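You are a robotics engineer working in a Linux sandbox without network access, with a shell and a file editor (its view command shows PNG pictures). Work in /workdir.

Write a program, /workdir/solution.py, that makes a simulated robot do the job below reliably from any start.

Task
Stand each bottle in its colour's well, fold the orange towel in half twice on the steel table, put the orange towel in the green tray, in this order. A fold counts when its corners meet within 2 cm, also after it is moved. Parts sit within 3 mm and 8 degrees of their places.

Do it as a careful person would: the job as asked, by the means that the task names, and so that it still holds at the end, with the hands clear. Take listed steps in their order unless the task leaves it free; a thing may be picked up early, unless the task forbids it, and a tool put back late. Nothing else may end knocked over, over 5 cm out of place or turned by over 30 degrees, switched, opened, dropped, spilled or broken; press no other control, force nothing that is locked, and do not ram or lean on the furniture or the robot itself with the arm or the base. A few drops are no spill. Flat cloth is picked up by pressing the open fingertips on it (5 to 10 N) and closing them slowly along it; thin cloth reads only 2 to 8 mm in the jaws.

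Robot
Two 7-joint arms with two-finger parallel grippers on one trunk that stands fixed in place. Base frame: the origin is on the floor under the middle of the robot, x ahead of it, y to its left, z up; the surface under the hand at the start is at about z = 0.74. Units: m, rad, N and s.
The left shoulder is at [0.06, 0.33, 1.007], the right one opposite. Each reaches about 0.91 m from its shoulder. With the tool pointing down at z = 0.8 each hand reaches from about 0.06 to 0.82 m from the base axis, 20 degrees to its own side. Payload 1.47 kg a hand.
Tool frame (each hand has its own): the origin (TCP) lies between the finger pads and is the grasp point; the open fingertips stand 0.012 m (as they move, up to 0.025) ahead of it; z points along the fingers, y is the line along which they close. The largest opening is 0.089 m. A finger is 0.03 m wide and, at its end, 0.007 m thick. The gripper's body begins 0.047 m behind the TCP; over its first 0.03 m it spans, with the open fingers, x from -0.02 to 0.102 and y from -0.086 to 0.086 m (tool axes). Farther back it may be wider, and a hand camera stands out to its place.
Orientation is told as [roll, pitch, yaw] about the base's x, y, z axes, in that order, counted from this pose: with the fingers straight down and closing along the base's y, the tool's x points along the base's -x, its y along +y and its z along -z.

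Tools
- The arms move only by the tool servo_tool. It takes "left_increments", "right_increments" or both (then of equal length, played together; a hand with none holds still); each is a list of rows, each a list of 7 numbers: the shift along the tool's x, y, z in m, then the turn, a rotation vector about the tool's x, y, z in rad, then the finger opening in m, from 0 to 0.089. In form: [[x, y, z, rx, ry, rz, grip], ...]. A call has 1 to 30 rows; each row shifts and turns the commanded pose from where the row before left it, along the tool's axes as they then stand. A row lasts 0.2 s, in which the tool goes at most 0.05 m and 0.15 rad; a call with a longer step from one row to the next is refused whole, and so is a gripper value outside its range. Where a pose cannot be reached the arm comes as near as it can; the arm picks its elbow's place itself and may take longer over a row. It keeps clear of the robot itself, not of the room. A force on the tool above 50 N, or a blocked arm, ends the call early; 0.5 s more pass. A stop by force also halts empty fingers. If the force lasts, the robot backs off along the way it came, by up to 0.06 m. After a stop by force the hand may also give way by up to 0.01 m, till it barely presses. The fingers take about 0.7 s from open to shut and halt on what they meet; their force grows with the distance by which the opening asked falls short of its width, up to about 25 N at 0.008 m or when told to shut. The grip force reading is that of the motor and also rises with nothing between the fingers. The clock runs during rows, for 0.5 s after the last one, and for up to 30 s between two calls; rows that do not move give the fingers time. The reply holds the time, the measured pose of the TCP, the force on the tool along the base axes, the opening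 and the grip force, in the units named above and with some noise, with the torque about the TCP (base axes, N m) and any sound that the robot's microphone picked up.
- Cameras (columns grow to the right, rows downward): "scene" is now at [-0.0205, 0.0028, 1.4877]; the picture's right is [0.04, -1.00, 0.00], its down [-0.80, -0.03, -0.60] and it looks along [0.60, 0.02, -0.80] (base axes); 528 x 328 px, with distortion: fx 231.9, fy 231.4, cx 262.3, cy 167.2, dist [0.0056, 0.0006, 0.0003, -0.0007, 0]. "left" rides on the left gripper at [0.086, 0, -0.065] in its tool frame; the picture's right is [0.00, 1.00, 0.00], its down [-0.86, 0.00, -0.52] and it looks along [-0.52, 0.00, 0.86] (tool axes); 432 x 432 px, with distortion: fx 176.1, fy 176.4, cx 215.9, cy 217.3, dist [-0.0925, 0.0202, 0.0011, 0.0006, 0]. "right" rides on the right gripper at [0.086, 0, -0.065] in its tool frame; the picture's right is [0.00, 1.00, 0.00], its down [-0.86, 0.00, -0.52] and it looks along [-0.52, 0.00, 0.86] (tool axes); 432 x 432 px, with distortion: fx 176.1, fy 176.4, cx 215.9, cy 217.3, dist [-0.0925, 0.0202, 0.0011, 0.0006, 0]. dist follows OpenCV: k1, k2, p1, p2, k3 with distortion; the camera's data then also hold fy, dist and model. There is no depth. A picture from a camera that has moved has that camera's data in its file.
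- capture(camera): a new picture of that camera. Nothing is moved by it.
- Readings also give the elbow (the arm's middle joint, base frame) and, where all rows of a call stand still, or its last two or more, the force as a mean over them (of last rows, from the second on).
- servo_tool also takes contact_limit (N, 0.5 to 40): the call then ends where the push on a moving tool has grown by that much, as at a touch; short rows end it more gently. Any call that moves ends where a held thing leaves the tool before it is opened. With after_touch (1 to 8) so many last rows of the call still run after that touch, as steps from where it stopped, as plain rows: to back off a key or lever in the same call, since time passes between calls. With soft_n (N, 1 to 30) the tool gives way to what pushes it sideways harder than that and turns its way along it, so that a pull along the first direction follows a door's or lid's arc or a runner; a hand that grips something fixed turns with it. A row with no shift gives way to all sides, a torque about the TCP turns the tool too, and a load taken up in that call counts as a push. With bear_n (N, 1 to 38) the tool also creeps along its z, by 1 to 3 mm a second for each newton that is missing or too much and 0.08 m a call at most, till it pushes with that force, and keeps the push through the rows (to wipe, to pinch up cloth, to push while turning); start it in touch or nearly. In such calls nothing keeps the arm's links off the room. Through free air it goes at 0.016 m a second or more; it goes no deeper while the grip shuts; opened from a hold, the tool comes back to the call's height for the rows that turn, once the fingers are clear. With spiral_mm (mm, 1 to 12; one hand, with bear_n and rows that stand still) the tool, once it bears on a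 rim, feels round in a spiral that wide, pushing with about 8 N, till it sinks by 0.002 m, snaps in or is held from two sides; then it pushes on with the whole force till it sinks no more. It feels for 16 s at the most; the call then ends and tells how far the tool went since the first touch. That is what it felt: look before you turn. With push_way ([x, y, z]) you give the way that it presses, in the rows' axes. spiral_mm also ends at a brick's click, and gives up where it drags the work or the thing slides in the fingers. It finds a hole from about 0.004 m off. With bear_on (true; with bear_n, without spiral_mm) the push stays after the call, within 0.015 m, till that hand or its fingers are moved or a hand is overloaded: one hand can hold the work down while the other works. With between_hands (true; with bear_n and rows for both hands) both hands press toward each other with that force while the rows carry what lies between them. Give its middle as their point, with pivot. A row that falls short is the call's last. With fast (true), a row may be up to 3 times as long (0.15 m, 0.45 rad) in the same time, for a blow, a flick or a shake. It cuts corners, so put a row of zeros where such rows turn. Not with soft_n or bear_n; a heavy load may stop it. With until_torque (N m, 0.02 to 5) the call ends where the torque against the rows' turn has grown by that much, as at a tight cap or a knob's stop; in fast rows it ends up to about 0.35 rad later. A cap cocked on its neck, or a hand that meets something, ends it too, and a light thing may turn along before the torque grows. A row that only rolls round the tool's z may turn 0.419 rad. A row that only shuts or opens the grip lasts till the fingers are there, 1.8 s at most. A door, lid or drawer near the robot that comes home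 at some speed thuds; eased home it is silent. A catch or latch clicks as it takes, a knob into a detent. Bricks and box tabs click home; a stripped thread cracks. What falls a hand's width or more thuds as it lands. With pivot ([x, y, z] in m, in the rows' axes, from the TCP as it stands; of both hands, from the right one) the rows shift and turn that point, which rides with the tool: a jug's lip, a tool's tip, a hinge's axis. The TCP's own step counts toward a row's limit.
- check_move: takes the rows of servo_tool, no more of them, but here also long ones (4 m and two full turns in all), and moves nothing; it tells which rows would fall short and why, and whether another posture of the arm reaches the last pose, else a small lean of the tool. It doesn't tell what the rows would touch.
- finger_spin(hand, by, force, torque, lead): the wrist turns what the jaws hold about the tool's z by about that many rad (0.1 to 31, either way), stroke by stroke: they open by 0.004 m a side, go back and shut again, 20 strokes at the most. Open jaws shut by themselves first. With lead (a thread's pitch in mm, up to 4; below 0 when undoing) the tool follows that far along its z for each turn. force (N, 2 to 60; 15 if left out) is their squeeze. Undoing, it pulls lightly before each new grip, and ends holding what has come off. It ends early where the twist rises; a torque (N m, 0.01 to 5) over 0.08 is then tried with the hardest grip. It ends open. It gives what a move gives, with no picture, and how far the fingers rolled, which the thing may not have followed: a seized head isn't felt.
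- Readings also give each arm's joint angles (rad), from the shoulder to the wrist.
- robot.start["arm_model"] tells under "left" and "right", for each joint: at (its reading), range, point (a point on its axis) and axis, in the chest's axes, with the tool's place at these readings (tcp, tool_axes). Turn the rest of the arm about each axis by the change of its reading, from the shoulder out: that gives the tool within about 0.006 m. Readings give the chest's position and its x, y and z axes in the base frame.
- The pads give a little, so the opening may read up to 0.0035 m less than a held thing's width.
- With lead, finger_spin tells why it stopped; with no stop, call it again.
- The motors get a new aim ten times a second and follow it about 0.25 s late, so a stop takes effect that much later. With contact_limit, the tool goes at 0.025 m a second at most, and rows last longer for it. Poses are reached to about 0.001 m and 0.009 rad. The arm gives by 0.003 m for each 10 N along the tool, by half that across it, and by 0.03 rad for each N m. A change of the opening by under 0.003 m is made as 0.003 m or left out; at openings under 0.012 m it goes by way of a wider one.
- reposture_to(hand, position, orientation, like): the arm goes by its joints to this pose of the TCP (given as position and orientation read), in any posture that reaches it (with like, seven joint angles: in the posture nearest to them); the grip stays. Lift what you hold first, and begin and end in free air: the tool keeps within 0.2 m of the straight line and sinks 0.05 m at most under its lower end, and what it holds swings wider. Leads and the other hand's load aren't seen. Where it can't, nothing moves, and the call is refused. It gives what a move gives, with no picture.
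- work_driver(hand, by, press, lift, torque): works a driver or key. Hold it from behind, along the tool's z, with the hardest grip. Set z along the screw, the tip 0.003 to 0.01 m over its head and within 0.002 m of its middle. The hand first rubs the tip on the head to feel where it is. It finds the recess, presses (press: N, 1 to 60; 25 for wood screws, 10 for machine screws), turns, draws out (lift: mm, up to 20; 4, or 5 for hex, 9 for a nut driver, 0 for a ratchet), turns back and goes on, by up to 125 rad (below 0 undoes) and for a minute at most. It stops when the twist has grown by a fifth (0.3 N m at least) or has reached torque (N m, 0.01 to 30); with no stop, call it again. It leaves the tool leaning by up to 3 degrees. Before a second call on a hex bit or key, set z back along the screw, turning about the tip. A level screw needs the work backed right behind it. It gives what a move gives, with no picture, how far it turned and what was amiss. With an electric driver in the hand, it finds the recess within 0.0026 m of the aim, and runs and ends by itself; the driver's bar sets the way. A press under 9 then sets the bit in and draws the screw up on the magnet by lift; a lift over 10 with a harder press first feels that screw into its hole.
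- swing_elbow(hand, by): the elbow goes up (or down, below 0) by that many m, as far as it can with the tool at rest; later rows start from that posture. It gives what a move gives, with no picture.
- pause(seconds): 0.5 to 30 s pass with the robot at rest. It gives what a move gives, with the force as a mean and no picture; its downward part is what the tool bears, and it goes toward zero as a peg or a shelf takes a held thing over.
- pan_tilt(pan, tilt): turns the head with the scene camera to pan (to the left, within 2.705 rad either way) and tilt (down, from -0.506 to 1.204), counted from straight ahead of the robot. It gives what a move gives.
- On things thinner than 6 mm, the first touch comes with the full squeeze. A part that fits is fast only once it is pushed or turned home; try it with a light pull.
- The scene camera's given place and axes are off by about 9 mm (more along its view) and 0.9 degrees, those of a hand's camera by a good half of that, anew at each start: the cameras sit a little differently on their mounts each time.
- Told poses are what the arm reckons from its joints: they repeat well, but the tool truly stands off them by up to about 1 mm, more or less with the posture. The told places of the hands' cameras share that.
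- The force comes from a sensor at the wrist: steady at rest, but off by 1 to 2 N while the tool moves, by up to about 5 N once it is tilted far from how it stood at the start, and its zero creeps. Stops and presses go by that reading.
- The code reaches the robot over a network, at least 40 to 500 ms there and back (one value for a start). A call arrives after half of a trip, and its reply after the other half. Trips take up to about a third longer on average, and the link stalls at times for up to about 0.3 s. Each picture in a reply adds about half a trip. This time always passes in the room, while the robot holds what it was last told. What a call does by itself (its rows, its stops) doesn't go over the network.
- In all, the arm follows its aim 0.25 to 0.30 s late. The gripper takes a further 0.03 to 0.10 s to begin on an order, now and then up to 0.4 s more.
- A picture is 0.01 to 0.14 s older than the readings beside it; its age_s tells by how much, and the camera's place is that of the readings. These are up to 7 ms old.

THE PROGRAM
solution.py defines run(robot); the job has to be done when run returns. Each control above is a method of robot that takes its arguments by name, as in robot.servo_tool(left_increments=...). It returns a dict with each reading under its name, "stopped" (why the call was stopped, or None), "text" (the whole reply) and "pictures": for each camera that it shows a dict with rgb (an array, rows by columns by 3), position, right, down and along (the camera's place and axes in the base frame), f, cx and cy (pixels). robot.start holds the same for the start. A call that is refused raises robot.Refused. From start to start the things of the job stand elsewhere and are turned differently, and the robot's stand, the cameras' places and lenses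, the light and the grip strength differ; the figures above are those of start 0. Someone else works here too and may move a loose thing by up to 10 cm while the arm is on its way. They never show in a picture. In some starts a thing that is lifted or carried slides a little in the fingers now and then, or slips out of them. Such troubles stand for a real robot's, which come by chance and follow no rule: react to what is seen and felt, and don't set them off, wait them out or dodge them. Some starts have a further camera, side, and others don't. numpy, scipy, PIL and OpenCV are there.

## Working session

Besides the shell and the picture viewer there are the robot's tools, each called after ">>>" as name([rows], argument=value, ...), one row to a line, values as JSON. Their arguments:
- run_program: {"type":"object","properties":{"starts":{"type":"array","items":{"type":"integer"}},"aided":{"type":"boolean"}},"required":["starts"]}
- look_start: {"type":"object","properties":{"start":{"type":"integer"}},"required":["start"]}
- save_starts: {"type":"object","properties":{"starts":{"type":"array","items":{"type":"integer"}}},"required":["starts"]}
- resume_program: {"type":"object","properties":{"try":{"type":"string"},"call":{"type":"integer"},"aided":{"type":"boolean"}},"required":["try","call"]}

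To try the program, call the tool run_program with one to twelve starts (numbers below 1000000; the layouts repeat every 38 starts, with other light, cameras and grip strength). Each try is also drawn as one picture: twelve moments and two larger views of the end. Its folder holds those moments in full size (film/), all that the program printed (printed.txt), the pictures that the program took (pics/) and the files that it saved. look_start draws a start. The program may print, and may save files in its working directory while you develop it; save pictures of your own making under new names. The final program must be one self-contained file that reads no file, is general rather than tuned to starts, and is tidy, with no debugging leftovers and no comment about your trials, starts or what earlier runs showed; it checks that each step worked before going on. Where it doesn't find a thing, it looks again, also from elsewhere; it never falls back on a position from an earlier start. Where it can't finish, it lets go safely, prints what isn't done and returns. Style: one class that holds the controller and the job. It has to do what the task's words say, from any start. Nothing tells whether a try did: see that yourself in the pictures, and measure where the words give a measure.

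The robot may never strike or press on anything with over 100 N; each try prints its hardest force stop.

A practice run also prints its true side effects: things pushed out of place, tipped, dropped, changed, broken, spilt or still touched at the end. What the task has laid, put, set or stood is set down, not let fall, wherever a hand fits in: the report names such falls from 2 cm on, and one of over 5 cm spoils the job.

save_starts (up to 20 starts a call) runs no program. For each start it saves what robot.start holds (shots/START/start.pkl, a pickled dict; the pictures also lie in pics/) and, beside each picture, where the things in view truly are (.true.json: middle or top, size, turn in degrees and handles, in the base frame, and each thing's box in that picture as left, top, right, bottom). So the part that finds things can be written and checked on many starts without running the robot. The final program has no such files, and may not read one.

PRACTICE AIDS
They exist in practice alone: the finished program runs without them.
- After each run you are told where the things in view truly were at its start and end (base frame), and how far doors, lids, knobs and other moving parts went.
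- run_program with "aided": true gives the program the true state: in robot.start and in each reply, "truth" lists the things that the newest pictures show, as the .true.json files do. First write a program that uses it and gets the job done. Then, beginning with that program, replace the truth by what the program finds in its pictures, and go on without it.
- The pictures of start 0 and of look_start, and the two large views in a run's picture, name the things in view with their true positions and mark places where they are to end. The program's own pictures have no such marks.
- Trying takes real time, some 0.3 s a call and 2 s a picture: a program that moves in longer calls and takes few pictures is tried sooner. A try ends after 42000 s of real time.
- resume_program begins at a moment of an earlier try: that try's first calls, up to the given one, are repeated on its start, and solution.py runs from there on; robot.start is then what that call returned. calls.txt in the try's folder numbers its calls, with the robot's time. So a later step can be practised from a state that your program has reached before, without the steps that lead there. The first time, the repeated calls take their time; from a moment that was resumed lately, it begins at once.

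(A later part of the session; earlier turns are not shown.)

```bash
cd /workdir && cat src/f_bottles.py
```

```text
    # ------------------------------------------------------------ finding the bottles

    def table_spots(self, step):
        """Places on the table, apart from the rack and what stands behind it."""
        offsets = grid(np.arange(0.01 - TABLE_FRONT, 0.25, step), np.arange(-TABLE_SIDE, TABLE_SIDE, step)).reshape(-1, 2)
        offsets = offsets[(offsets[:, 0] < -0.04) | (abs(offsets[:, 1]) > 0.2)]
        return np.c_[self.rack[:2] + offsets, np.full(len(offsets), TABLE)]

    def survey_bottles(self, wanted):
        """Look over the table from more and more places until the wanted bottles are found."""
        x, y = self.rack[:2]
        rounds = ([("left", x - 0.20, y + 0.22, 0.7), ("left", 0.36, y + 0.40, 0.0),
                   ("left", x - 0.25, y + 0.55, -0.7), ("left", x - 0.05, y + 0.47, 0.0, 0.1)],
                  [("left", x - 0.30, y + 0.05, 0.0), ("left", x - 0.16, y + 0.15, -0.6, 0.2),
                   ("left", x - 0.30, y + 0.25, -1.2)],
                  [("right", x - 0.30, y - 0.10, 0.3), ("right", x - 0.30, y - 0.40, 0.0),
                   ("right", x - 0.16, y - 0.25, 0.0, 0.1)])
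        for k in wanted:
            self.bottles.pop(k, None)
        spots, views = self.table_spots(0.004), []
        for places in rounds:
            self.park(other(places[0][0]))
            views += [self.look_from(*place) for place in places]
            for k in sorted(set(wanted) - set(self.bottles), key=lambda k: k == WHITE):
                free = spots
                for foot, _ in self.bottles.values():
                    free = free[np.linalg.norm(free - foot, axis=1) > 0.02]
                found = find_bottle(views, k, free)
                if found[0] < 0.6:
                    found = max(found, find_bottle(views, k, free, lying=True), key=lambda each: each[0])
                if found[0] > (0.4 if k != WHITE or found[2][2] > 0.7 else 0.55):
                    self.bottles[k] = found[1:]
            if set(wanted) <= set(self.bottles):
                break

    # ------------------------------------------------------------ choosing a grasp

    def obstacles(self, without):
        points = [bottle_surface(k, *self.bottles[k]) for k in self.bottles if k != without]
        corners = self.tray.centre + grid([-0.5, 0.5], [-0.5, 0.5]).reshape(-1, 2)[[0, 1, 3, 2, 0]] @ (
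            self.tray.size[:, None] * [self.tray.u, self.tray.v])
        rim = [np.linspace(at(a, TRAY_RIM), at(b, TRAY_RIM), 20) for a, b in zip(corners, corners[1:])]
        return np.vstack(points + rim)

    def awkwardness(self, hand, pose, width, obstacles):
        """What speaks against a hand pose: little room to the things round it, or a wrist turned far."""
        place, axes = pose
        boxes = hand_boxes(width)
        room = box_distance(((obstacles - place) @ axes)[:, None], boxes[:, 0], boxes[:, 1]).min()
        corners = place + box_corners(boxes) @ axes.T - at(self.rack, TABLE)
        rack = box_distance(corners, np.array([-0.04, -0.2, -0.1]), np.array([0.035, 0.2, RACK_TOP - TABLE])).min()
        # The card behind the rack is a tent whose front leans back.
        card = np.minimum(corners[:, 0] - 0.02 - 0.36 * corners[:, 2], 0.36 - abs(corners[:, 1])).max()
        swing = abs(wrap(bearing(axes[:, 1]) + np.pi / 2 - bearing(place - SHOULDER[hand])))
        if room < 0.001 or rack < 0 or corners[:, 2].min() < 0 or swing > 2.5:
            return np.inf
        return 2 * ramp(room, 0.012, 0.001) ** 2 + 60 * max(card, 0) + 0.1 * swing

    def best_stance(self, hand, poses, width, obstacles):
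        """The least awkward of these poses that the arm reaches, also raised: (cost, pose), or (inf, None)."""
        costs = [self.awkwardness(hand, pose, width, obstacles) for pose in poses]
        for i in np.argsort(costs):
            place, axes = poses[i]
            if costs[i] < np.inf and self.reaches(hand, poses[i], (place + UP * (CARRY - TABLE), axes)):
                return costs[i], poses[i]
        return np.inf, None

    def stance_at(self, hand, k, foot, lean, offset=None):
        """The best way for a leaning hand to be at bottle k standing on `foot`, which is at `offset` in its axes."""
        lowest = tip_reach(2 * RADIUS[k]) * np.cos(lean) + 0.016 * abs(np.sin(lean))
        height = max(HEIGHT[k] - 0.015, WELL_DEPTH + 0.003 + lowest)
        turns = [tool(head, lean) for head in np.radians(np.arange(0, 360, 15))]
        poses = [(foot + UP * height if offset is None else foot - axes @ offset, axes) for axes in turns]
        return self.best_stance(hand, poses, 2 * RADIUS[k] + 0.012, self.obstacles(k))

    def well_floor(self, k):
        return wells_of(self.rack)[k] - UP * WELL_DEPTH

    def direct_plan(self, k, foot):
        """One hand takes bottle k from `foot` to its well, leaning alike at both: (cost, hand, grasp, None)."""
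        plans = [(np.inf,)]
        for lean in (0.0, 0.25, 0.45, 0.6):
            for hand in HANDS:
                extra = 1.2 * lean + 0.05 * (hand == "right")
                if extra < min(plan[0] for plan in plans):
                    cost, grasp = self.stance_at(hand, k, foot, lean)
                    if grasp:
                        cost += self.stance_at(hand, k, self.well_floor(k), lean)[0]
                        plans.append((cost + extra, hand, grasp, None))
        return min(plans, key=lambda plan: plan[0])

    def free_spots(self, k):
        """Bare places on the table where bottle k can be put down for a while."""
        spots = self.table_spots(0.02)
        offsets = spots - self.rack[:3]
        free = (offsets[:, 0] > 0.04 - TABLE_FRONT) & (offsets[:, 0] < -0.1) & (abs(offsets[:, 1]) < TABLE_SIDE - 0.08)
        for patch in (self.towel, self.tray):
            free &= (abs((spots - patch.centre) @ np.array([patch.u, patch.v]).T) - patch.size / 2).max(1) > 0.035
        things = self.obstacles(k)
        return np.array([spot for spot in spots[free] if np.linalg.norm(things[:, :2] - spot[:2], axis=1).min() > 0.045])

    def staging_plan(self, k):
        """Stand bottle k where it is easier to take: (cost, hand, grasp, spot)."""
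        foot, axis = self.bottles[k]
        well = self.well_floor(k)
        taker = min(HANDS, key=lambda hand: np.linalg.norm(well - SHOULDER[hand]))
        spots = self.free_spots(k).reshape(-1, 3)
        spots = spots[np.linalg.norm(spots - foot, axis=1) > 0.05 * axis[2]]
        spots = spots[np.argsort(np.linalg.norm(spots - SHOULDER[taker] - 0.4 * AHEAD, axis=1))]
        plans = [(np.inf,)]
        for hand in HANDS:
            if axis[2] > 0.7:
                grasps = [self.stance_at(hand, k, foot, lean) for lean in (0.0, 0.3, 0.6, -0.3)]
            else:
                grasps = [self.best_stance(hand, [self.lying_grasp(k, side, lean)], 2 * RADIUS[k] + 0.02, self.obstacles(k))
                          for side, lean in ((1, -0.5), (-1, 1.0), (1, -0.3), (-1, 0.9))]
            for order, (cost, grasp) in enumerate(grasps):
                if grasp is None or cost + 0.3 * order > min(plan[0] for plan in plans):
                    continue
                offset, upright = (foot - grasp[0]) @ grasp[1], axis @ grasp[1]
                near = spots[np.linalg.norm(spots - SHOULDER[hand], axis=1) < 0.74]
                for rank, spot in enumerate(near[:60:6]):
                    there = self.stance_at(hand, k, spot, np.arctan2(upright[0], -upright[2]), offset)[0]
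                    if there < 1:
                        away = np.linalg.norm(spot - SHOULDER[taker] - 0.4 * AHEAD)
                        plans.append((cost + there + 0.3 * order + away, hand, grasp, spot))
                        break
        return min(plans, key=lambda plan: plan[0])

    def lying_grasp(self, k, side, lean):
        """A grasp across lying bottle k, with the camera toward its cap (side 1) or toward its foot (side -1)."""
        foot, axis = self.bottles[k]
        axes = tool(bearing(side * axis), lean)
        lowest = tip_reach(2 * RADIUS[k]) * np.cos(lean) + 0.0165 * abs(np.sin(lean))
        return at(foot + axis * (HEIGHT[k] - 0.022), TABLE + lowest + 0.002), axes

    def next_plan(self, tries):
        """Short bottles go first, as their neighbours in the rack would be in the way later: (k, plan)."""
        options = []
        for rank, k in enumerate(sorted(set(self.bottles) - self.seated, key=lambda k: HEIGHT[k])):
            extra = 0.7 * rank + 0.5 * max(tries[k] - 2, 0)
            if tries[k] >= 7 or (options and extra > min(option[0] for option in options)):
                continue
            plan = self.direct_plan(k, self.bottles[k][0]) if self.bottles[k][1][2] > 0.7 else (np.inf,)
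            if plan[0] > 2.0:
                staging = self.staging_plan(k)
                plan = staging if staging[0] + 1.5 + tries[k] < plan[0] else plan
            if plan[0] < np.inf:
                options.append((plan[0] + extra, k, plan))
        return min(options, key=lambda option: option[0])[1:] if options else (None, None)

    # ------------------------------------------------------------ handling a bottle

    def holds(self, hand, k):
        return abs(self.state[hand + "_width"] - 2 * RADIUS[k] + 0.001) < 0.004

    def bottle_under(self, hand, k):
        """Measure bottle k again from close above; returns its foot, or None if it is no longer there."""
        foot, axis = self.bottles[k]
        view = self.look(hand)
        if axis[2] > 0.7:
            score, foot, _ = fit_standing(view, k, foot)
        else:
            spots = at(foot + axis * 0.013, TABLE) + grid(*[np.arange(-0.012, 0.0121, 0.003)] * 2, [0.0]).reshape(-1, 3)
            score, foot, _ = find_bottle([view], k, spots, lying=True, least_weight=0.01)
        print("under", round(score, 2), foot)
        return foot if score > (0.45 if axis[2] > 0.7 else 0.3) else None

    def take_bottle(self, hand, k, grasp):
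        """Grasp and lift bottle k; returns its foot and axis in the tool's axes, or None."""
        foot, axis = self.bottles[k]
        reach, axes = grasp[0] - foot, grasp[1]
        width = 2 * RADIUS[k] + (0.012 if axis[2] > 0.7 else 0.02)
        self.park(other(hand))
        self.travel(hand, grasp)
        for z, opening in ((CARRY + 0.035, OPEN), (grasp[0][2] + 0.042, width)):
            if not self.go(hand, (at(foot + reach, z), axes), width=opening, speed=0.025, rest=1):
                return None
            foot = self.bottle_under(hand, k)
            if foot is None:
                return None
        if self.move(hand, (foot + reach + UP * 0.035, axes), (foot + reach, axes), speed=0.005, contact_limit=3):
            return None
        self.play({hand: still(2 * RADIUS[k] + 0.004, 2) + still(2 * RADIUS[k] - 0.002, 2) + still(0.0, 2)})
        if not self.holds(hand, k):
            self.fingers([hand], width + 0.006)
            return None
        place, axes = self.pose(hand)
        self.look(hand)
        self.move(hand, (place + UP * 0.01, axes), (place + UP * (CARRY - TABLE), axes), speed=0.025)
        self.look(hand)
        return ((foot - place) @ axes * [1, 0, 1], axis @ axes) if self.holds(hand, k) else None

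    def carry_bottle(self, hand, k, held, foot):
        """Bring the held bottle upright over `foot`; returns how it is held and the hand's axes there, or None."""
        for _ in range(3):
            offset, upright = held
            pose = self.stance_at(hand, k, foot, np.arctan2(upright[0], -upright[2]), offset)[1]
            if pose is None:
                return None
            self.travel(hand, (pose[0] + UP * (CARRY + 0.04 - foot[2]), pose[1]))
            if not self.holds(hand, k):
                return None
            view = self.look(hand)
            before, after = fit_held(view, k, held, (2, 2, 0)), fit_held(view, k, held)
            print("held", held, before, after)
            if after[0] < before[0] + 0.15:
                break
            held = after[1:]
        goal = foot - pose[1] @ held[0] + UP * (CARRY + 0.01 - foot[2]), pose[1]
        return (held, pose[1]) if self.go(hand, goal, speed=0.03) and self.holds(hand, k) else None

    def let_go_bottle(self, hand, k):
        self.play({hand: still(2 * RADIUS[k] + 0.002, 2) + still(2 * RADIUS[k] + 0.012, 2)})
        place, axes = self.pose(hand)
        self.move(hand, (place + UP * 0.045, axes), (at(place, CARRY + 0.05), axes), speed=0.02)

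    def stand_bottle(self, hand, k, held, spot):
        """Set the held bottle down on the table."""
        carried = self.carry_bottle(hand, k, held, spot)
        if carried is None:
            return False
        held, axes = carried
        place = spot - axes @ held[0]
        self.move(hand, (place + UP * 0.03, axes), speed=0.025)
        self.move(hand, (place - UP * 0.012, axes), speed=0.003, contact_limit=2.5)
        self.let_go_bottle(hand, k)
        self.bottles[k] = spot, UP
        return True

    def seat_bottle(self, hand, k, held):
        """Lower the held bottle into its well."""
        carried = self.carry_bottle(hand, k, held, self.well_floor(k))
        if carried is None:
            return False
        held, axes = carried
        well, down = wells_of(self.rack)[k], (-UP @ axes).tolist()

        def foot():
            place, turned = self.pose(hand)
            return place + turned @ held[0]

        self.move(hand, (well + UP * 0.03 - axes @ held[0], axes), speed=0.02, rest=1)
        self.look(hand)
        self.move(hand, (well - UP * (WELL_DEPTH + 0.008) - axes @ held[0], axes), speed=0.004, contact_limit=3)
        if foot()[2] > RACK_TOP - 0.006:
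            self.look(hand)
            self.fingers([hand], 0.0, bear_n=6, spiral_mm=5, push_way=down)
        self.fingers([hand], 0.0, rest=5, bear_n=6, push_way=down)
        self.look(hand)
        if foot()[2] > RACK_TOP - 0.015:
            self.rise(hand, CARRY + 0.08)
            return False
        self.let_go_bottle(hand, k)
        self.look(hand)
        self.bottles[k] = self.well_floor(k), UP
        self.seated.add(k)
        return True

    def put_aside(self, hand, k, held):
        """Stand a bottle that is still in the hand on a free spot."""
        self.rise(hand, CARRY + 0.06)
        spots = self.free_spots(k).reshape(-1, 3)
        for spot in spots[np.argsort(np.linalg.norm(spots - SHOULDER[hand] - 0.42 * AHEAD, axis=1))][:40:4]:
            if not self.holds(hand, k) or self.stand_bottle(hand, k, held, spot):
                return
        raise RuntimeError(f"there is no room to put the {NAMES[k]} bottle down")

    def rack_the_bottles(self):
        tries = [0] * 7
        self.survey_bottles(range(7))
        while len(self.seated) < 7:
            k, plan = self.next_plan(tries)
            if k is None:
                break
            _, hand, grasp, spot = plan
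            tries[k] += 1
            print(NAMES[k], hand, plan[0], spot, grasp[0], self.bottles[k])
            held = self.take_bottle(hand, k, grasp)
            if held and (self.seat_bottle(hand, k, held) if spot is None else self.stand_bottle(hand, k, held, spot)):
                continue
            if held and self.holds(hand, k):
                self.put_aside(hand, k, held)
            else:
                self.park(hand)
                self.survey_bottles(set(range(7)) - self.seated)
        return len(self.seated) == 7
```

```bash
cd /workdir && cat src/b_cam.py src/c_bottle.py src/d_cloth.py
```

```text
# ---------------------------------------------------------------- pictures

def new_view(picture, hand, pose, width):
    return SimpleNamespace(
        hand=hand, pose=pose, width=width, rgb=picture["rgb"].astype(np.float32), masks={}, hsv=None,
        told_at=np.array(picture["position"], float),
        told_axes=np.array([picture["right"], picture["down"], picture["along"]], float).T,
        lens=np.array([[picture["f"], 0, picture["cx"]], [0, picture.get("fy", picture["f"]), picture["cy"]], [0, 0, 1]]),
        dist=np.array(picture.get("dist", np.zeros(5)), float))


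def mounted(view, error):
    """Correct the camera's told place and axes by its mounting error: a shift and a turn in its own axes."""
    view.at = view.told_at + view.told_axes @ error[:3]
    view.axes = view.told_axes @ turn(error[3:])
    return view


def project(view, points):
    local = (points - view.at) @ view.axes
    depth = np.maximum(local[..., 2], 1e-3)
    x, y = local[..., 0] / depth, local[..., 1] / depth
    k1, k2, p1, p2 = view.dist[:4]
    r = np.minimum(x * x + y * y, 9.0)
    gain = 1 + k1 * r + k2 * r * r
    u = x * gain + 2 * p1 * x * y + p2 * (r + 2 * x * x)
    v = y * gain + 2 * p2 * x * y + p1 * (r + 2 * y * y)
    return np.clip(np.stack([u, v], -1) * view.lens.diagonal()[:2] + view.lens[:2, 2], -2e3, 2e3)


def on_plane(view, pixels, z):
    """Where the rays through these pixels meet the level plane at height z."""
    flat = cv2.undistortPointsIter(np.asarray(pixels, float).reshape(-1, 1, 2), view.lens, view.dist,
                                   None, None, (cv2.TERM_CRITERIA_COUNT, 12, 0)).reshape(-1, 2)
    rays = np.c_[flat, np.ones(len(flat))] @ view.axes.T
    return view.at + rays * (z - view.at[2]) / np.minimum(rays[:, 2:], -1e-3)


def sample(image, pixels, outside=0.0):
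    return map_coordinates(image, [pixels[..., 1], pixels[..., 0]], order=1, cval=outside)


def balance(view):
    """Take out the colour cast and the exposure, with the steel table as grey; mark what the hand hides."""
    rows, columns = view.rgb.shape[:2]
    place, axes = view.pose
    view.clear = np.ones((rows, columns), np.float32)
    palm = np.array([[0.02, -0.1, -0.07], [0.042, 0.1, -0.05]])
    for box in [*hand_boxes(view.width)[:8], palm]:
        points = grid(*np.linspace(*box, 5).T).reshape(-1, 3)
        hull = cv2.convexHull(project(view, place + points @ axes.T).astype(np.int32))
        cv2.fillConvexPoly(view.clear, hull, 0)
    view.clear = cv2.erode(view.clear, np.ones((5, 5)))
    pixels = grid(np.arange(0, columns, 4), np.arange(0, rows, 4)).reshape(-1, 2)
    spots, colours = on_plane(view, pixels, TABLE), view.rgb[pixels[:, 1], pixels[:, 0]] + 1
    grey = ((view.clear[pixels[:, 1], pixels[:, 0]] > 0) & (colours.max(1) < 1.5 * colours.min(1))
            & (colours.max(1) < 235) & (colours.min(1) > 35))
    steel = grey & (abs(spots[:, 0] - 0.62) < 0.25) & (abs(spots[:, 1]) < 0.6)
    colours = colours[steel] if steel.sum() > 100 else colours[grey] if grey.sum() > 100 else np.full((1, 3), 128.0)
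    gain = np.median(colours / colours.mean(1, keepdims=True), 0) * np.median(colours.mean(1))
    view.rgb = (view.rgb / gain).astype(np.float32)
    view.hsv = cv2.cvtColor(cv2.GaussianBlur(view.rgb, (0, 0), 0.6) + 0.03, cv2.COLOR_RGB2HSV)
    view.value = view.rgb.max(2)
    return view


def mask(view, name):
    """How well each pixel shows this colour, from 0 to 1."""
    if name not in view.masks:
        hue, saturation, value = np.moveaxis(view.hsv, 2, 0)
        if name == "white":
            match = ramp(value, 0.75, 1.25) * ramp(saturation, 0.35, 0.2)
        elif name == "paper":
            match = ramp(value, 1.15, 1.45) * ramp(saturation, 0.35, 0.2)
        elif name == "tinted":
            match = ramp(saturation, 0.2, 0.4)
        elif name == "dark":
            match = ramp(value, 0.9, 0.45) * ramp(saturation, 0.45, 0.3)
        else:
            centre, spread, least = HUES[name]
            match = (ramp(abs(wrap(hue - centre, 360)), 1.4 * spread, 0.7 * spread)
                     * ramp(saturation, 0.6 * least, 1.4 * least) * ramp(value, 0.12, 0.25))
        view.masks[name] = (match * view.clear).astype(np.float32)
    return view.masks[name]


def steps(profiles, offsets):
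    """The offset and the strength of the steepest fall along each profile."""
    slope = -gaussian_filter1d(profiles, 2, axis=-1, order=1, mode="nearest")
    whole = np.isfinite(slope).all(-1)
    slope = np.nan_to_num(slope)
    best = slope[..., 1:-1].argmax(-1)[..., None] + 1
    a, b, c = (np.take_along_axis(slope, best + i, -1)[..., 0] for i in (-1, 0, 1))
    part = np.clip(0.5 * (a - c) / np.minimum(a - 2 * b + c, -1e-9), -1, 1)
    return offsets[best[..., 0]] + part * (offsets[1] - offsets[0]), b * whole * (b >= a) * (b >= c)


def robust_solve(matrix, values, scale, weights=1.0):
    """Linear least squares that gives little weight to outliers; returns the solution and the residuals."""
    residual = np.zeros(len(values))
    for width in scale * np.array([8, 8, 4, 2, 1, 1, 1]):
        w = weights / np.sqrt(1 + (residual / width) ** 2)
        solution = np.linalg.lstsq(matrix * w[:, None], values * w, rcond=None)[0]
        residual = values - matrix @ solution
    return solution, residual


# ---------------------------------------------------------------- the rack

def wells_of(rack):
    """The middles of the seven wells; the rack is (x, y, z, yaw) of its middle well."""
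    return rack[:3] + np.outer(3 - np.arange(7), level(rack[3] + np.pi / 2)) * PITCH


def find_rack(views):
    """Match the row of coloured rings on the rack's top; returns the rack and how many rings support it."""
    step = 0.002
    plane = grid(np.arange(0.5, 1.0, step), np.arange(-0.5, 0.45, step), [RACK_TOP])[:, :, 0]
    distance = np.hypot(*np.moveaxis(grid(*[np.arange(-18, 19) * step] * 2), -1, 0))
    pixels = [project(view, plane) for view in views]
    answers = {}
    for k in set(range(7)) - {WHITE}:
        ring = abs(distance - RADIUS[k] - 0.004) < 0.003
        hole, beyond = distance < RADIUS[k] - 0.002, abs(distance - RADIUS[k] - 0.0125) < 0.002
        kernel = ring / ring.sum() - hole / hole.sum() - beyond / beyond.sum()
        seen = [cv2.filter2D(sample(mask(view, NAMES[k]), uv), -1, kernel) for view, uv in zip(views, pixels)]
        answers[k] = maximum_filter(np.clip(np.max(seen, 0), 0, 0.5), 4)
    best = (-1.0,)
    for yaw in np.radians([0, -3, 3, -6, 6]):
        shifts = np.round(wells_of(np.array([0, 0, 0, yaw]))[:, :2] / step).astype(int)
        rings = np.array([np.roll(answer, -shifts[k], (0, 1)) for k, answer in answers.items()])
        total = cv2.GaussianBlur(rings.sum(0), (0, 0), 1.0) * (1 - abs(yaw))
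        i, j = np.unravel_index(total.argmax(), total.shape)
        if total[i, j] > best[0]:
            best = (total[i, j], np.r_[plane[i, j], yaw], int((rings[:, i, j] > 0.12).sum()))
    return best[1:]


def fit_ring(view, centre, k, spans=(0.005, 0.003, 0.002), least=34):
    """Fit the outer edge of ring k near `centre`; returns its middle, or None if too little of it shows."""
    outward, radius = circle(48), RADIUS[k] + RING
    for span in spans:
        offsets = np.arange(-span, span + 1e-9, 0.00025)
        pixels = project(view, centre + outward[:, None] * (radius + offsets)[:, None])
        found, strength = steps(sample(view.value, pixels, np.nan), offsets)
        good = (strength > 0.012) & (sample(view.clear, pixels).min(1) > 0.5)
        if good.sum() < least:
            return None
        solution, residual = robust_solve(np.c_[outward[good, :2], np.ones(good.sum())], found[good], 0.0003)
        centre, radius = centre + at(solution, 0), radius + solution[2]
    fits = (abs(residual) < 0.0006).sum() >= least and abs(radius - RADIUS[k] - RING) < 0.002
    return centre if fits else None


def ring_marks(view, wells):
    """The pixels of the rings' middles in this view, as (k, pixel)."""
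    shifts = grid(*[np.arange(-0.02, 0.0201, 0.002)] * 2, [0.0]).reshape(-1, 1, 3)
    total = 0
    for k, well in enumerate(wells):
        for radius, sign in ((RADIUS[k] + 0.004, 1), (RADIUS[k] - 0.004, -1)):
            pixels = project(view, well + shifts + circle(12) * radius)
            total = total + sign * sample(mask(view, NAMES[k]), pixels).mean(1)
    shift = shifts[np.argmax(total), 0]
    centres = [fit_ring(view, well + shift, k) for k, well in enumerate(wells)]
    return [(k, project(view, centre)) for k, centre in enumerate(centres) if centre is not None]


def calibrate(views, rack, mounts):
    """Solve for the rack and both cameras' mounting errors from the rings in all views."""
    hands = list(mounts)
    state = np.r_[rack, np.ravel([mounts[hand] for hand in hands])]
    leeway = np.r_[0.0002, np.tile([0.005] * 3 + [0.009] * 3, len(hands))]

    def apply(state):
        for view in views:
            mounted(view, state[4:].reshape(-1, 6)[hands.index(view.hand)])
        return wells_of(state[:4])

    def misfit(state):
        wells = apply(state)
        errors = [project(view, wells[k]) - pixel for view, k, pixel in marks]
        return np.r_[np.ravel(errors), 0.2 * np.r_[state[2] - RACK_TOP, state[4:]] / leeway]

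    for _ in range(3):
        wells = apply(state)
        marks = [(view, k, pixel) for view in views for k, pixel in ring_marks(view, wells)]
        fit = least_squares(misfit, state, loss="soft_l1", f_scale=0.3, x_scale=0.001)
        state = fit.x
    apply(state)
    close = np.hypot(*fit.fun[:2 * len(marks)].reshape(-1, 2).T) < 0.7
    support = {hand: sum(ok and mark[0].hand == hand for ok, mark in zip(close, marks)) for hand in hands}
    return state[:4], dict(zip(hands, state[4:].reshape(-1, 6))), support


# ---------------------------------------------------------------- the bottles

def bottle_match(view, k, feet, frames):
    """How well one view shows bottle k; each frame's rows are its axis, across it, and toward the camera."""
    r, h = RADIUS[k], HEIGHT[k]

    def seen(name, points):
        return sample(mask(view, name), project(view, feet[:, None] + np.array(points) @ frames)).mean(1)

    def band(heights, radius=r):
        return [[t, s * radius, np.sqrt(1 - s * s) * radius] for t in heights for s in (-0.7, 0, 0.7)]

    def beside(heights, radius=r, sides=(-1, 1)):
        return [[t, s * (radius + gap), 0] for t in heights for s in sides for gap in (0.002, 0.004)]

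    foot, shoulder, label = [0.003, 0.013, 0.023], [h - 0.023, h - 0.018], [0.031, h - 0.030]
    around = [beside([h - 0.008, h], 0.8 * r + 0.001, [side]) for side in (-1, 1)]
    around += [band(shoulder), [[h + 0.004, s * 0.5 * r, -0.8 * r - 0.003] for s in (-1, 0, 1)]]
    cap = seen("dark", band([h - 0.010, h - 0.005], 0.8 * r)) - np.max([seen("dark", p) for p in around], 0)
    if k == WHITE:
        body = shoulder + label + foot[1:]
        printed = np.min([seen("paper", beside(foot + label, r + 0.003, [side])) for side in (-1, 1)], 0)
        return (cap * (0.5 + 0.5 * seen("white", band(body))) * (1 - printed) + 0.3 * seen("white", band(body))
                - 0.3 * seen("white", beside(body)) - seen("tinted", band(shoulder + foot)))
    name = NAMES[k]
    return (0.3 * cap + 0.45 * seen(name, band(foot)) + 0.35 * seen(name, band(shoulder))
            - 0.15 * seen(name, band(label + [-0.004])) - 0.4 * seen(name, beside(foot + shoulder)))


def bottle_score(views, k, feet, axes, least_weight):
    """How well bottle k, with its foot at `feet` and its axis along `axes`, explains the views; about 1 at best."""
    total, weights = 0, 0
    for view in views:
        sight = view.at - feet - axes * HEIGHT[k] / 2
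        across = np.cross(sight / np.linalg.norm(sight, axis=1, keepdims=True), axes)
        sidelong = np.linalg.norm(across, axis=1)
        across /= sidelong[:, None] + 1e-9
        frames = np.stack([axes, across, np.cross(axes, across)], 1)
        ends = project(view, feet[:, None] + np.array([[0, 0, RADIUS[k]], [HEIGHT[k], 0, 0]]) @ frames)
        weight = sample(view.clear, ends).min(1) * ramp(sidelong, 0.05, 0.5)
        total, weights = total + weight * bottle_match(view, k, feet, frames), weights + weight
    return total / np.maximum(weights, least_weight)


def find_bottle(views, k, spots, lying=False, least_weight=1.6):
    """The best pose of bottle k over these spots of the table, standing or lying: (score, foot, axis)."""
    name, mark = ("dark", HEIGHT[k] - 0.006) if k == WHITE else (NAMES[k], 0.013)
    marks = spots + UP * (RADIUS[k] if lying else mark)
    marks = marks[np.max([sample(mask(view, name), project(view, marks)) for view in views], 0) > 0.3]
    if not len(marks):
        return -1.0, None, None
    yaws = np.linspace(0, 2 * np.pi, 24, endpoint=False) if lying else [0.0]
    poses = np.c_[np.repeat(marks, len(yaws), 0), np.tile(yaws, len(marks))]

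    def placed(poses):
        axes = np.c_[np.cos(poses[:, 3]), np.sin(poses[:, 3]), 0 * poses[:, 3]] if lying else UP + 0 * poses[:, :3]
        return poses[:, :3] - axes * mark, axes

    moves = grid([-1, 0, 1], [-1, 0, 1], [0], [-20, 0, 20] if lying else [0]).reshape(-1, 4)
    for step, kept in ((0.003, 12), (0.002, 6), (0.001, 3), (0.001, 1), (0.0005, 1), (0.00025, 1)):
        poses = poses[np.argsort(-bottle_score(views, k, *placed(poses), least_weight))[:kept]]
        poses = np.unique((poses[:, None] + moves * step).reshape(-1, 4).round(6), axis=0)
    scores = bottle_score(views, k, *placed(poses), least_weight)
    feet, axes = placed(poses)
    return scores.max(), feet[scores.argmax()], axes[scores.argmax()]



def edge_strength(view, points, tangents, blur):
    """How strong an edge runs along each tangent, from 0 to 1, and whether the point is in sight."""
    if blur not in view.masks:
        smooth = cv2.GaussianBlur(np.sqrt(view.rgb + 0.02), (0, 0), blur)
        dx, dy = (cv2.Sobel(smooth, -1, *way, ksize=1) * np.hypot(blur, 1) for way in ((1, 0), (0, 1)))
        view.masks[blur] = (dx * dx).sum(2), (dx * dy).sum(2), (dy * dy).sum(2)
    pixels = project(view, points)
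    a, b = np.moveaxis(project(view, points + 0.0005 * tangents) - pixels, -1, 0)
    xx, xy, yy = (sample(image, pixels) for image in view.masks[blur])
    across = (b * b * xx - 2 * a * b * xy + a * a * yy) / (a * a + b * b + 1e-12)
    strength = np.sqrt(np.maximum(2 * across - xx - yy, 0))
    return strength / (strength + 0.25), sample(view.clear, pixels)


def contour_score(view, k, feet, axes, blur, hidden=0.0):
    """How well the edges of bottle k show at each of these poses; `hidden` of its height is inside a well."""
    r, h = RADIUS[k], HEIGHT[k]
    bands = [(t, r) for t in (0.0, LABEL, h - 0.026)[:1 if k == WHITE else 3] if t >= hidden] + [(h - 0.015, CAP[k])]
    marks = [(t, radius, angle, 1) for t, radius in bands for angle in np.linspace(-1.1, 1.1, 7)]
    marks += [(h, CAP[k], angle, 1) for angle in np.pi + np.linspace(-1.3, 1.3, 11)]
    flanks = [(t, r) for t in np.linspace(hidden + 0.004, h - 0.026, 4)] + [(h - 0.008, CAP[k]), (h - 0.004, CAP[k])]
    marks += [(t, radius, angle, 0) for t, radius in flanks for angle in (-1.4, 1.4)]
    t, radius, angle, round_ = np.array(marks).T
    side = np.cross(axes, view.at - feet)
    side /= np.linalg.norm(side, axis=1, keepdims=True)
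    frames = np.stack([axes, np.cross(side, axes), side], 1)
    points = feet[:, None] + np.c_[t, radius * np.cos(angle), radius * np.sin(angle)] @ frames
    tangents = np.c_[1 - round_, -round_ * np.sin(angle), round_ * np.cos(angle)] @ frames
    strength, seen = edge_strength(view, points, tangents, blur)
    return ((strength - 0.2) * seen).mean(1) / 0.4


def fit_contour(view, k, placed, spans, hidden=0.0):
    """Search these spans, in mm, for the pose at which the bottle's edges fit best: (score, foot, axis).

    `placed` turns rows of offsets into feet and axes.
    """
    offsets = grid(*[np.arange(-span, span + 0.1, 2.0) for span in spans]).reshape(-1, len(spans))
    moves = grid(*[[-1, 0, 1]] * len(spans)).reshape(-1, len(spans))
    for step, blur, kept in ((1, 1.5, 12), (1, 0.8, 8), (0.5, 0.8, 4), (0.5, 0.8, 2), (0.25, 0.8, 2), (0.25, 0.8, 1), (0, 0.8, 1)):
        scores = contour_score(view, k, *placed(offsets / 1000), blur, hidden)
        offsets = np.unique((offsets[np.argsort(-scores)[:kept], None] + moves * step).reshape(-1, len(spans)), axis=0)
    feet, axes = placed(offsets / 1000)
    return scores.max(), feet[0], axes[0]


def fit_standing(view, k, foot, span=12):
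    return fit_contour(view, k, lambda d: (foot + d @ [AHEAD, LEFT], UP + 0 * d[:, :1]), (span, span))


def fit_held(view, k, held, spans=(8, 16, 20)):
    """The pose in the tool's axes of a bottle that may have slid and turned between the pads: (score, foot, axis)."""
    place, axes = view.pose
    foot, axis = held
    across = np.cross(LEFT, axis)

    def placed(d):
        turned = axis - across * d[:, 2:] / HEIGHT[k]
        turned /= np.linalg.norm(turned, axis=1, keepdims=True)
        return place + (foot + across * (d[:, :1] + d[:, 2:]) + axis * d[:, 1:2]) @ axes.T, turned @ axes.T

    score, foot, axis = fit_contour(view, k, placed, spans)
    return score, (foot - place) @ axes, axis @ axes

# ---------------------------------------------------------------- the towel and the tray

def outline(views, name, z, rack, least=0.004):
    """The rectangle round the largest patch of this colour on the table, seen on the plane at height z.

    Its axis u points away from the robot and v to the left; `whole` tells that no part of it is out of sight.
    """
    step = 0.002
    plane = grid(rack[0] + np.arange(-0.45, 0.25, step), rack[1] + np.arange(-0.63, 0.63, step), [z])[:, :, 0]
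    pixels = [project(view, plane) for view in views]
    seen = sum(sample(view.clear, uv) for view, uv in zip(views, pixels))
    patch = sum(sample(mask(view, name), uv) for view, uv in zip(views, pixels)) > 0.5 * np.maximum(seen, 0.5)
    patch = cv2.morphologyEx(patch.astype(np.uint8), cv2.MORPH_OPEN, np.ones((2, 2)), anchor=(1, 1))
    contours = cv2.findContours(patch, cv2.RETR_EXTERNAL, cv2.CHAIN_APPROX_NONE)[0]
    contour = max(contours, key=lambda c: cv2.contourArea(cv2.convexHull(c)), default=None)
    if contour is None or cv2.contourArea(cv2.convexHull(contour)) * step ** 2 < least:
        return None
    columns, rows = contour[:, 0].T
    border = plane[rows, columns]
    hidden = maximum_filter(seen < 0.5, 7)[rows, columns]
    angle = wrap(-np.radians(cv2.minAreaRect(contour)[2]), np.pi / 2)
    for _ in range(2):
        u, v = level(angle), level(angle + np.pi / 2)
        local = border @ np.array([u, v]).T
        low, high = np.percentile(local, [4, 96], axis=0)
        middle, size = (low + high) / 2, high - low
        local -= middle
        side = (abs(local) - size / 2).argmax(1)
        sign = np.sign(local[np.arange(len(side)), side])
        along = local[np.arange(len(side)), 1 - side] * (1 - 2 * side)
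        terms = np.c_[side == 0, side == 1, (side == 0) * sign, (side == 1) * sign, -along]
        shown = ~hidden if (~hidden).sum() > 20 else hidden
        gaps = local[np.arange(len(side)), side] - sign * size[side] / 2
        change = robust_solve(terms[shown], gaps[shown], 0.003)[0]
        centre = at((middle[0] + change[0]) * u + (middle[1] + change[1]) * v, TABLE)
        size, angle = size + 2 * change[2:4] + step, angle + change[4]
    return SimpleNamespace(centre=centre, u=level(angle), v=level(angle + np.pi / 2), size=size, border=border,
                           whole=hidden.mean() < 0.03, fill=cv2.contourArea(contour) * step ** 2 / size.prod())


def towel_edge(view, point, outward, thickness, span=0.03):
    """The point of the towel's edge on the line through `point` along `outward`; None if it isn't seen."""
    offsets = np.arange(-span, span + 1e-9, 0.0005)
    lines = at(point, TABLE + thickness) + np.outer(np.linspace(-0.012, 0.012, 7), np.cross(UP, outward))
    pixels = project(view, lines[:, None] + outward * offsets[:, None])
    orange = sample(mask(view, "towel"), pixels) > 0.5
    last = len(offsets) - 1 - orange[:, ::-1].argmax(1)
    near = abs(np.arange(len(offsets)) - last[:, None]) <= 10
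    redness = np.where(near, sample(view.rgb[..., 0] - view.rgb[..., 2], pixels), np.nan)
    half = (np.nanmax(redness, 1) + np.nanmin(redness, 1)) / 2
    found = offsets[last] + ((redness > half[:, None]).sum(1) - 10.5) * 0.0005
    good = (last > 10) & (last < len(offsets) - 11) & (np.where(near, sample(view.clear, pixels), 1).min(1) > 0.5)
    return at(point + outward * np.median(found[good]), TABLE) if good.sum() >= 3 else None
```

```bash
cd /workdir && cat dev/wrap.py dev/exp18.py dev/mk.sh dev/lib.py dev/sp.py; ls runs | tail -20; ls runs/020_799
```

```text
# ---- development wrapper
import pickle, sys, time, traceback
np.set_printoptions(precision=4,suppress=True,linewidth=250)
LOG=open('log.txt','w'); T0=time.time()
def print(*a): LOG.write('## '+' '.join(map(str,a)).replace('\n',' ')+'\n'); LOG.flush()
class Spy:
    def __init__(s,r): s.r=r; s.start=r.start; s.Refused=r.Refused; s.n=0; s.shots=[]; s.job=None; s.truth={}
    def __getattr__(s,name):
        def call(**k):
            s.n+=1; f=sys._getframe(1); st=[]
            while f:
                if f.f_code.co_name not in('play','follow','move','go','reposture','fingers','look','call','work','run','<module>','<dictcomp>','<listcomp>','lead') and 'self' in f.f_locals and isinstance(f.f_locals['self'],Job): st.append(f.f_code.co_name)
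                f=f.f_back
            d=getattr(s.r,name)(**k); w='<'.join(st[:2])
            if name=='capture':
                c=k['camera']; j=s.job
                s.shots.append((c,d['pictures'][c],{k:v for k,v in j.state.items() if k not in('pictures','text')},d.get('truth'),dict(n=s.n,where=st,mount=j.mounts[c],rack=j.rack,bottles=dict(j.bottles),locals={k:v for k,v in {**sys._getframe(3).f_locals,**sys._getframe(2).f_locals}.items() if k in('k','held','well','place','foot') and not callable(v)})))
                LOG.write('%d pic%d %s %s\n'%(s.n,len(s.shots)-1,c,w))
            else:
                for h in [h for h in HANDS if h+'_increments' in k or k.get('hand')==h]:
                    LOG.write('%d %.0f %s %s %s p%s F%s M%s w%.4f g%.0f q%s %s %s\n'%(s.n,d['clock'],w,h[0],{a:b for a,b in k.items() if a in('contact_limit','bear_n','spiral_mm','soft_n')} or (name[:3] if name!='servo_tool' else ''),d[h+'_position'],d[h+'_ft_force'],d[h+'_moment'],d[h+'_width'],d[h+'_gripper_force'],np.round(d[h+'_joint angles'],1).tolist(),(d['stopped'] or '')[:90],d['text'][-260:].replace('\n',' ') if 'spiral_mm' in k else ''))
            for t in d.get('truth') or []:
                if 'towel' in t['name']: v=np.array(t['own_corners'])
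                elif 'bottle' in t['name'] or t['name'] in('green tray','leaflet'): v=np.r_[t['centre'],t.get('tilt',0)/1000]
                else: continue
                o=s.truth.get(t['name'])
                if o is None or abs(o-v).max()>.0015 and (name=='capture' or 'bottle' in t['name'] and any(x in w for x in('seat','let_go','stand'))):
                    s.truth[t['name']]=v; LOG.write('   T %s %s%s\n'%(t['name'].split()[0 if 'bottle' in t['name'] else -1],str(v.round(3).tolist()).replace(' ',''),' dmax %d'%(1000*np.linalg.norm(v[:,None]-v[None],axis=2).max()) if v.ndim>1 else ''))
            LOG.flush(); return d
        return call
def run(robot):
    spy=Spy(robot); job=spy.job=Job(spy)
    try: job.work()
    except Exception: print('EXC',traceback.format_exc())
    print('wall',round(time.time()-T0)); pickle.dump(spy.shots,open('shots.pkl','wb'))
import os,re
class Exp(Job):
    kind=0
    def release_end(self,hand,inner,outward,axes):
        P=lambda ahead,z,r,w: inner_tip_at(inner+outward*ahead+UP*z,axes,outward,r,w)
        k=self.kind; r,z,W={0:(-.35,.014,.035),1:(0,.011,.035),2:(-.35,.014,.035),3:(-.35,.014,.05),4:(-.35,.014,.035)}[k]
        if k==4:
            self.move(hand,P(0,z,r,.008),speed=.015); self.fingers([hand],.02); p,R=self.pose(hand)
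            self.move(hand,(p-outward*.06+UP*.012,R),(at(p-outward*.06,CARRY+.03),axes),speed=.02); return
        self.move(hand,P(0,z,r,.008),speed=.015)
        ws=np.linspace(.016,W,6); Q=[self.pose(hand)]+[P(0,z,r,w) for w in ws]
        self.play({hand:[*map(row,Q,Q[1:],ws)]+still(W,2)})
        if k==0: self.move(hand,P(.04,.014,r,W),P(.05,.04,r,W),speed=.01)
        if k==1: self.move(hand,P(.035,.011,0,W),P(.04,.04,0,W),speed=.01)
        if k==2: self.move(hand,P(0,.005,r,W),speed=.003,contact_limit=3); self.move(hand,P(0,.014,r,W),P(.02,.05,r,W),speed=.01)
        if k==3: self.move(hand,P(.0,.012,0,W),speed=.01,spin=.07); self.fingers([hand],W,bear_n=4)
        self.rise(hand)
    def peek(self,hand,centre,way,tag):
        axes=tool(bearing(way)-np.pi/2,.3); self.move(hand,(at(centre+way*.06-level(bearing(way)-np.pi/2)*.08,.87),axes),rest=1)
        v=self.look(hand); C=np.array([t for t in self.robot.shots[-1][3] if 'towel' in t['name']][0]['own_corners'])
        print('RES',tag,'kind',self.kind,'pic',len(self.robot.shots)-1,'dmax %d'%(1000*np.linalg.norm(C[:,None]-C[None],axis=2).max()),'along',((C-C[3])@way*1000).round().tolist()[:3],'z',((C[:,2]-C[3,2])*1000).round().tolist()[:3])
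        return C
    def stroke(self,hand,centre,way,side,z):
        axes=tool(bearing(way)-np.pi/2); R=tilted(axes,-way,.4); c=centre+axes[:,0]*side
        self.move(hand,tips_at(c+UP*.06,R),width=0.)
        self.move(hand,tips_at(c+UP*z,R),tips_at(c+way*.11+UP*z,R),speed=.01); print('strokeF',self.state[hand+'_ft_force'])
        self.rise(hand)
    def put_towel_in_tray(self):
        n=int(re.findall(r'\d+',os.getcwd())[-1]) if 0 else int(abs(self.robot.start['left_position'][0]*1e4+self.robot.start['right_position'][1]*1e4))
        for c in range(3):
            p=self.towel; self.kind=(n+c)%4
            hand='left' if not self.reaches('right',inner_tip_at(p.centre+p.u*.01+p.v*.055+UP*.006,tool(bearing(p.u)),p.v,.3,.012),spare=.005) else 'right'
            centre=at(p.centre,TABLE); centre[0]=self.strip_place()[0]+.07
            if c==2 and n%2: self.kind=4
            if self.lift_packet(hand) and self.hang_over(hand,centre,LEFT):
                self.lay_packet(hand,centre,LEFT); C=self.peek(hand,centre,LEFT,'cycle%d'%c)
                if c==2 or np.linalg.norm(C[:,None]-C[None],axis=2).max()>.018:
                    self.stroke(hand,centre,LEFT,.035,.010); self.peek(hand,centre,LEFT,'stroke')
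            self.find_towel()
        self.kind=(n+3)%4
        r=Job.put_towel_in_tray(self); self.peek('right',at(self.tray.centre,TRAY_FLOOR),self.tray.u,'tray'); return r
Job0=Job
def run(robot):
    spy=Spy(robot); job=spy.job=Exp(spy)
    try: job.work()
    except Exception: print('EXC',traceback.format_exc())
    print('wall',round(time.time()-T0)); pickle.dump(spy.shots,open('shots.pkl','wb'))
cd /workdir; cat src/[a-g]_*.py dev/wrap.py > solution.py; python3 -c "import solution"; rm -f log.txt; python3 -m pyflakes solution.py 2>/dev/null | head; date
import glob,pickle,time,sys,os
exec(compile(''.join(open(f).read() for f in sorted(glob.glob('/workdir/src/[a-m]_*.py'))),'src','exec'))
np.set_printoptions(precision=4,suppress=True,linewidth=170)
def mk(s,e=None):
    c,p,L=s[:3]; R=Rotation.from_euler('xyz',L[c+'_orientation']).as_matrix()@DOWNWARD
    if e is None: e=s[4]['mount'] if len(s)>4 else np.zeros(6)
    return balance(mounted(new_view(p,c,(np.array(L[c+'_position']),R),L[c+'_width']),e))
def mont(ims,cols,f='/workdir/dev/a.png'):
    ims=list(ims)
    while len(ims)%cols: ims.append(np.zeros_like(ims[0]))
    cv2.imwrite(f,np.vstack([np.hstack(ims[i:i+cols]) for i in range(0,len(ims),cols)])[...,::-1])
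def img(v): return np.clip(v.rgb*120,0,255).astype(np.uint8)
def runs(n): return sorted(glob.glob(f'/workdir/runs/{n:03d}_*'),key=lambda d:int(d.split('start')[-1]))
def shots(d): return pickle.load(open(d+'/shots.pkl','rb'))
from lib import *
# usage: sp.py cols run_start=i,j,k ...   (indices into shots.pkl)
cols=int(sys.argv[1]); W=min(864,1728//cols); ims=[]
for arg in sys.argv[2:]:
    rs,_,sel=arg.partition('='); r,_,st=rs.partition('_')
    S=shots(sorted(glob.glob(f'/workdir/runs/{int(r):03d}_*start{st}'))[0])
    for i in (range(*map(int,sel.split(':'))) if ':' in sel else map(int,sel.split(','))):
        im=cv2.resize(np.ascontiguousarray(S[i][1]['rgb']),(W,W),interpolation=cv2.INTER_CUBIC if W>432 else cv2.INTER_AREA)
        cv2.putText(im,f'{st}:{i}',(5,W-8),0,0.6,(0,0,255),2); ims.append(im)
mont(ims,cols)
018_start773
018_start774
018_start781
018_start785
018_start789
018_start792
019_start760
019_start774
020_start799
020_start801
020_start804
020_start806
020_start810
020_start811
020_start819
020_start823
020_start824
020_start827
020_start830
020_start831ls: cannot access 'runs/020_799': No such file or directory
```

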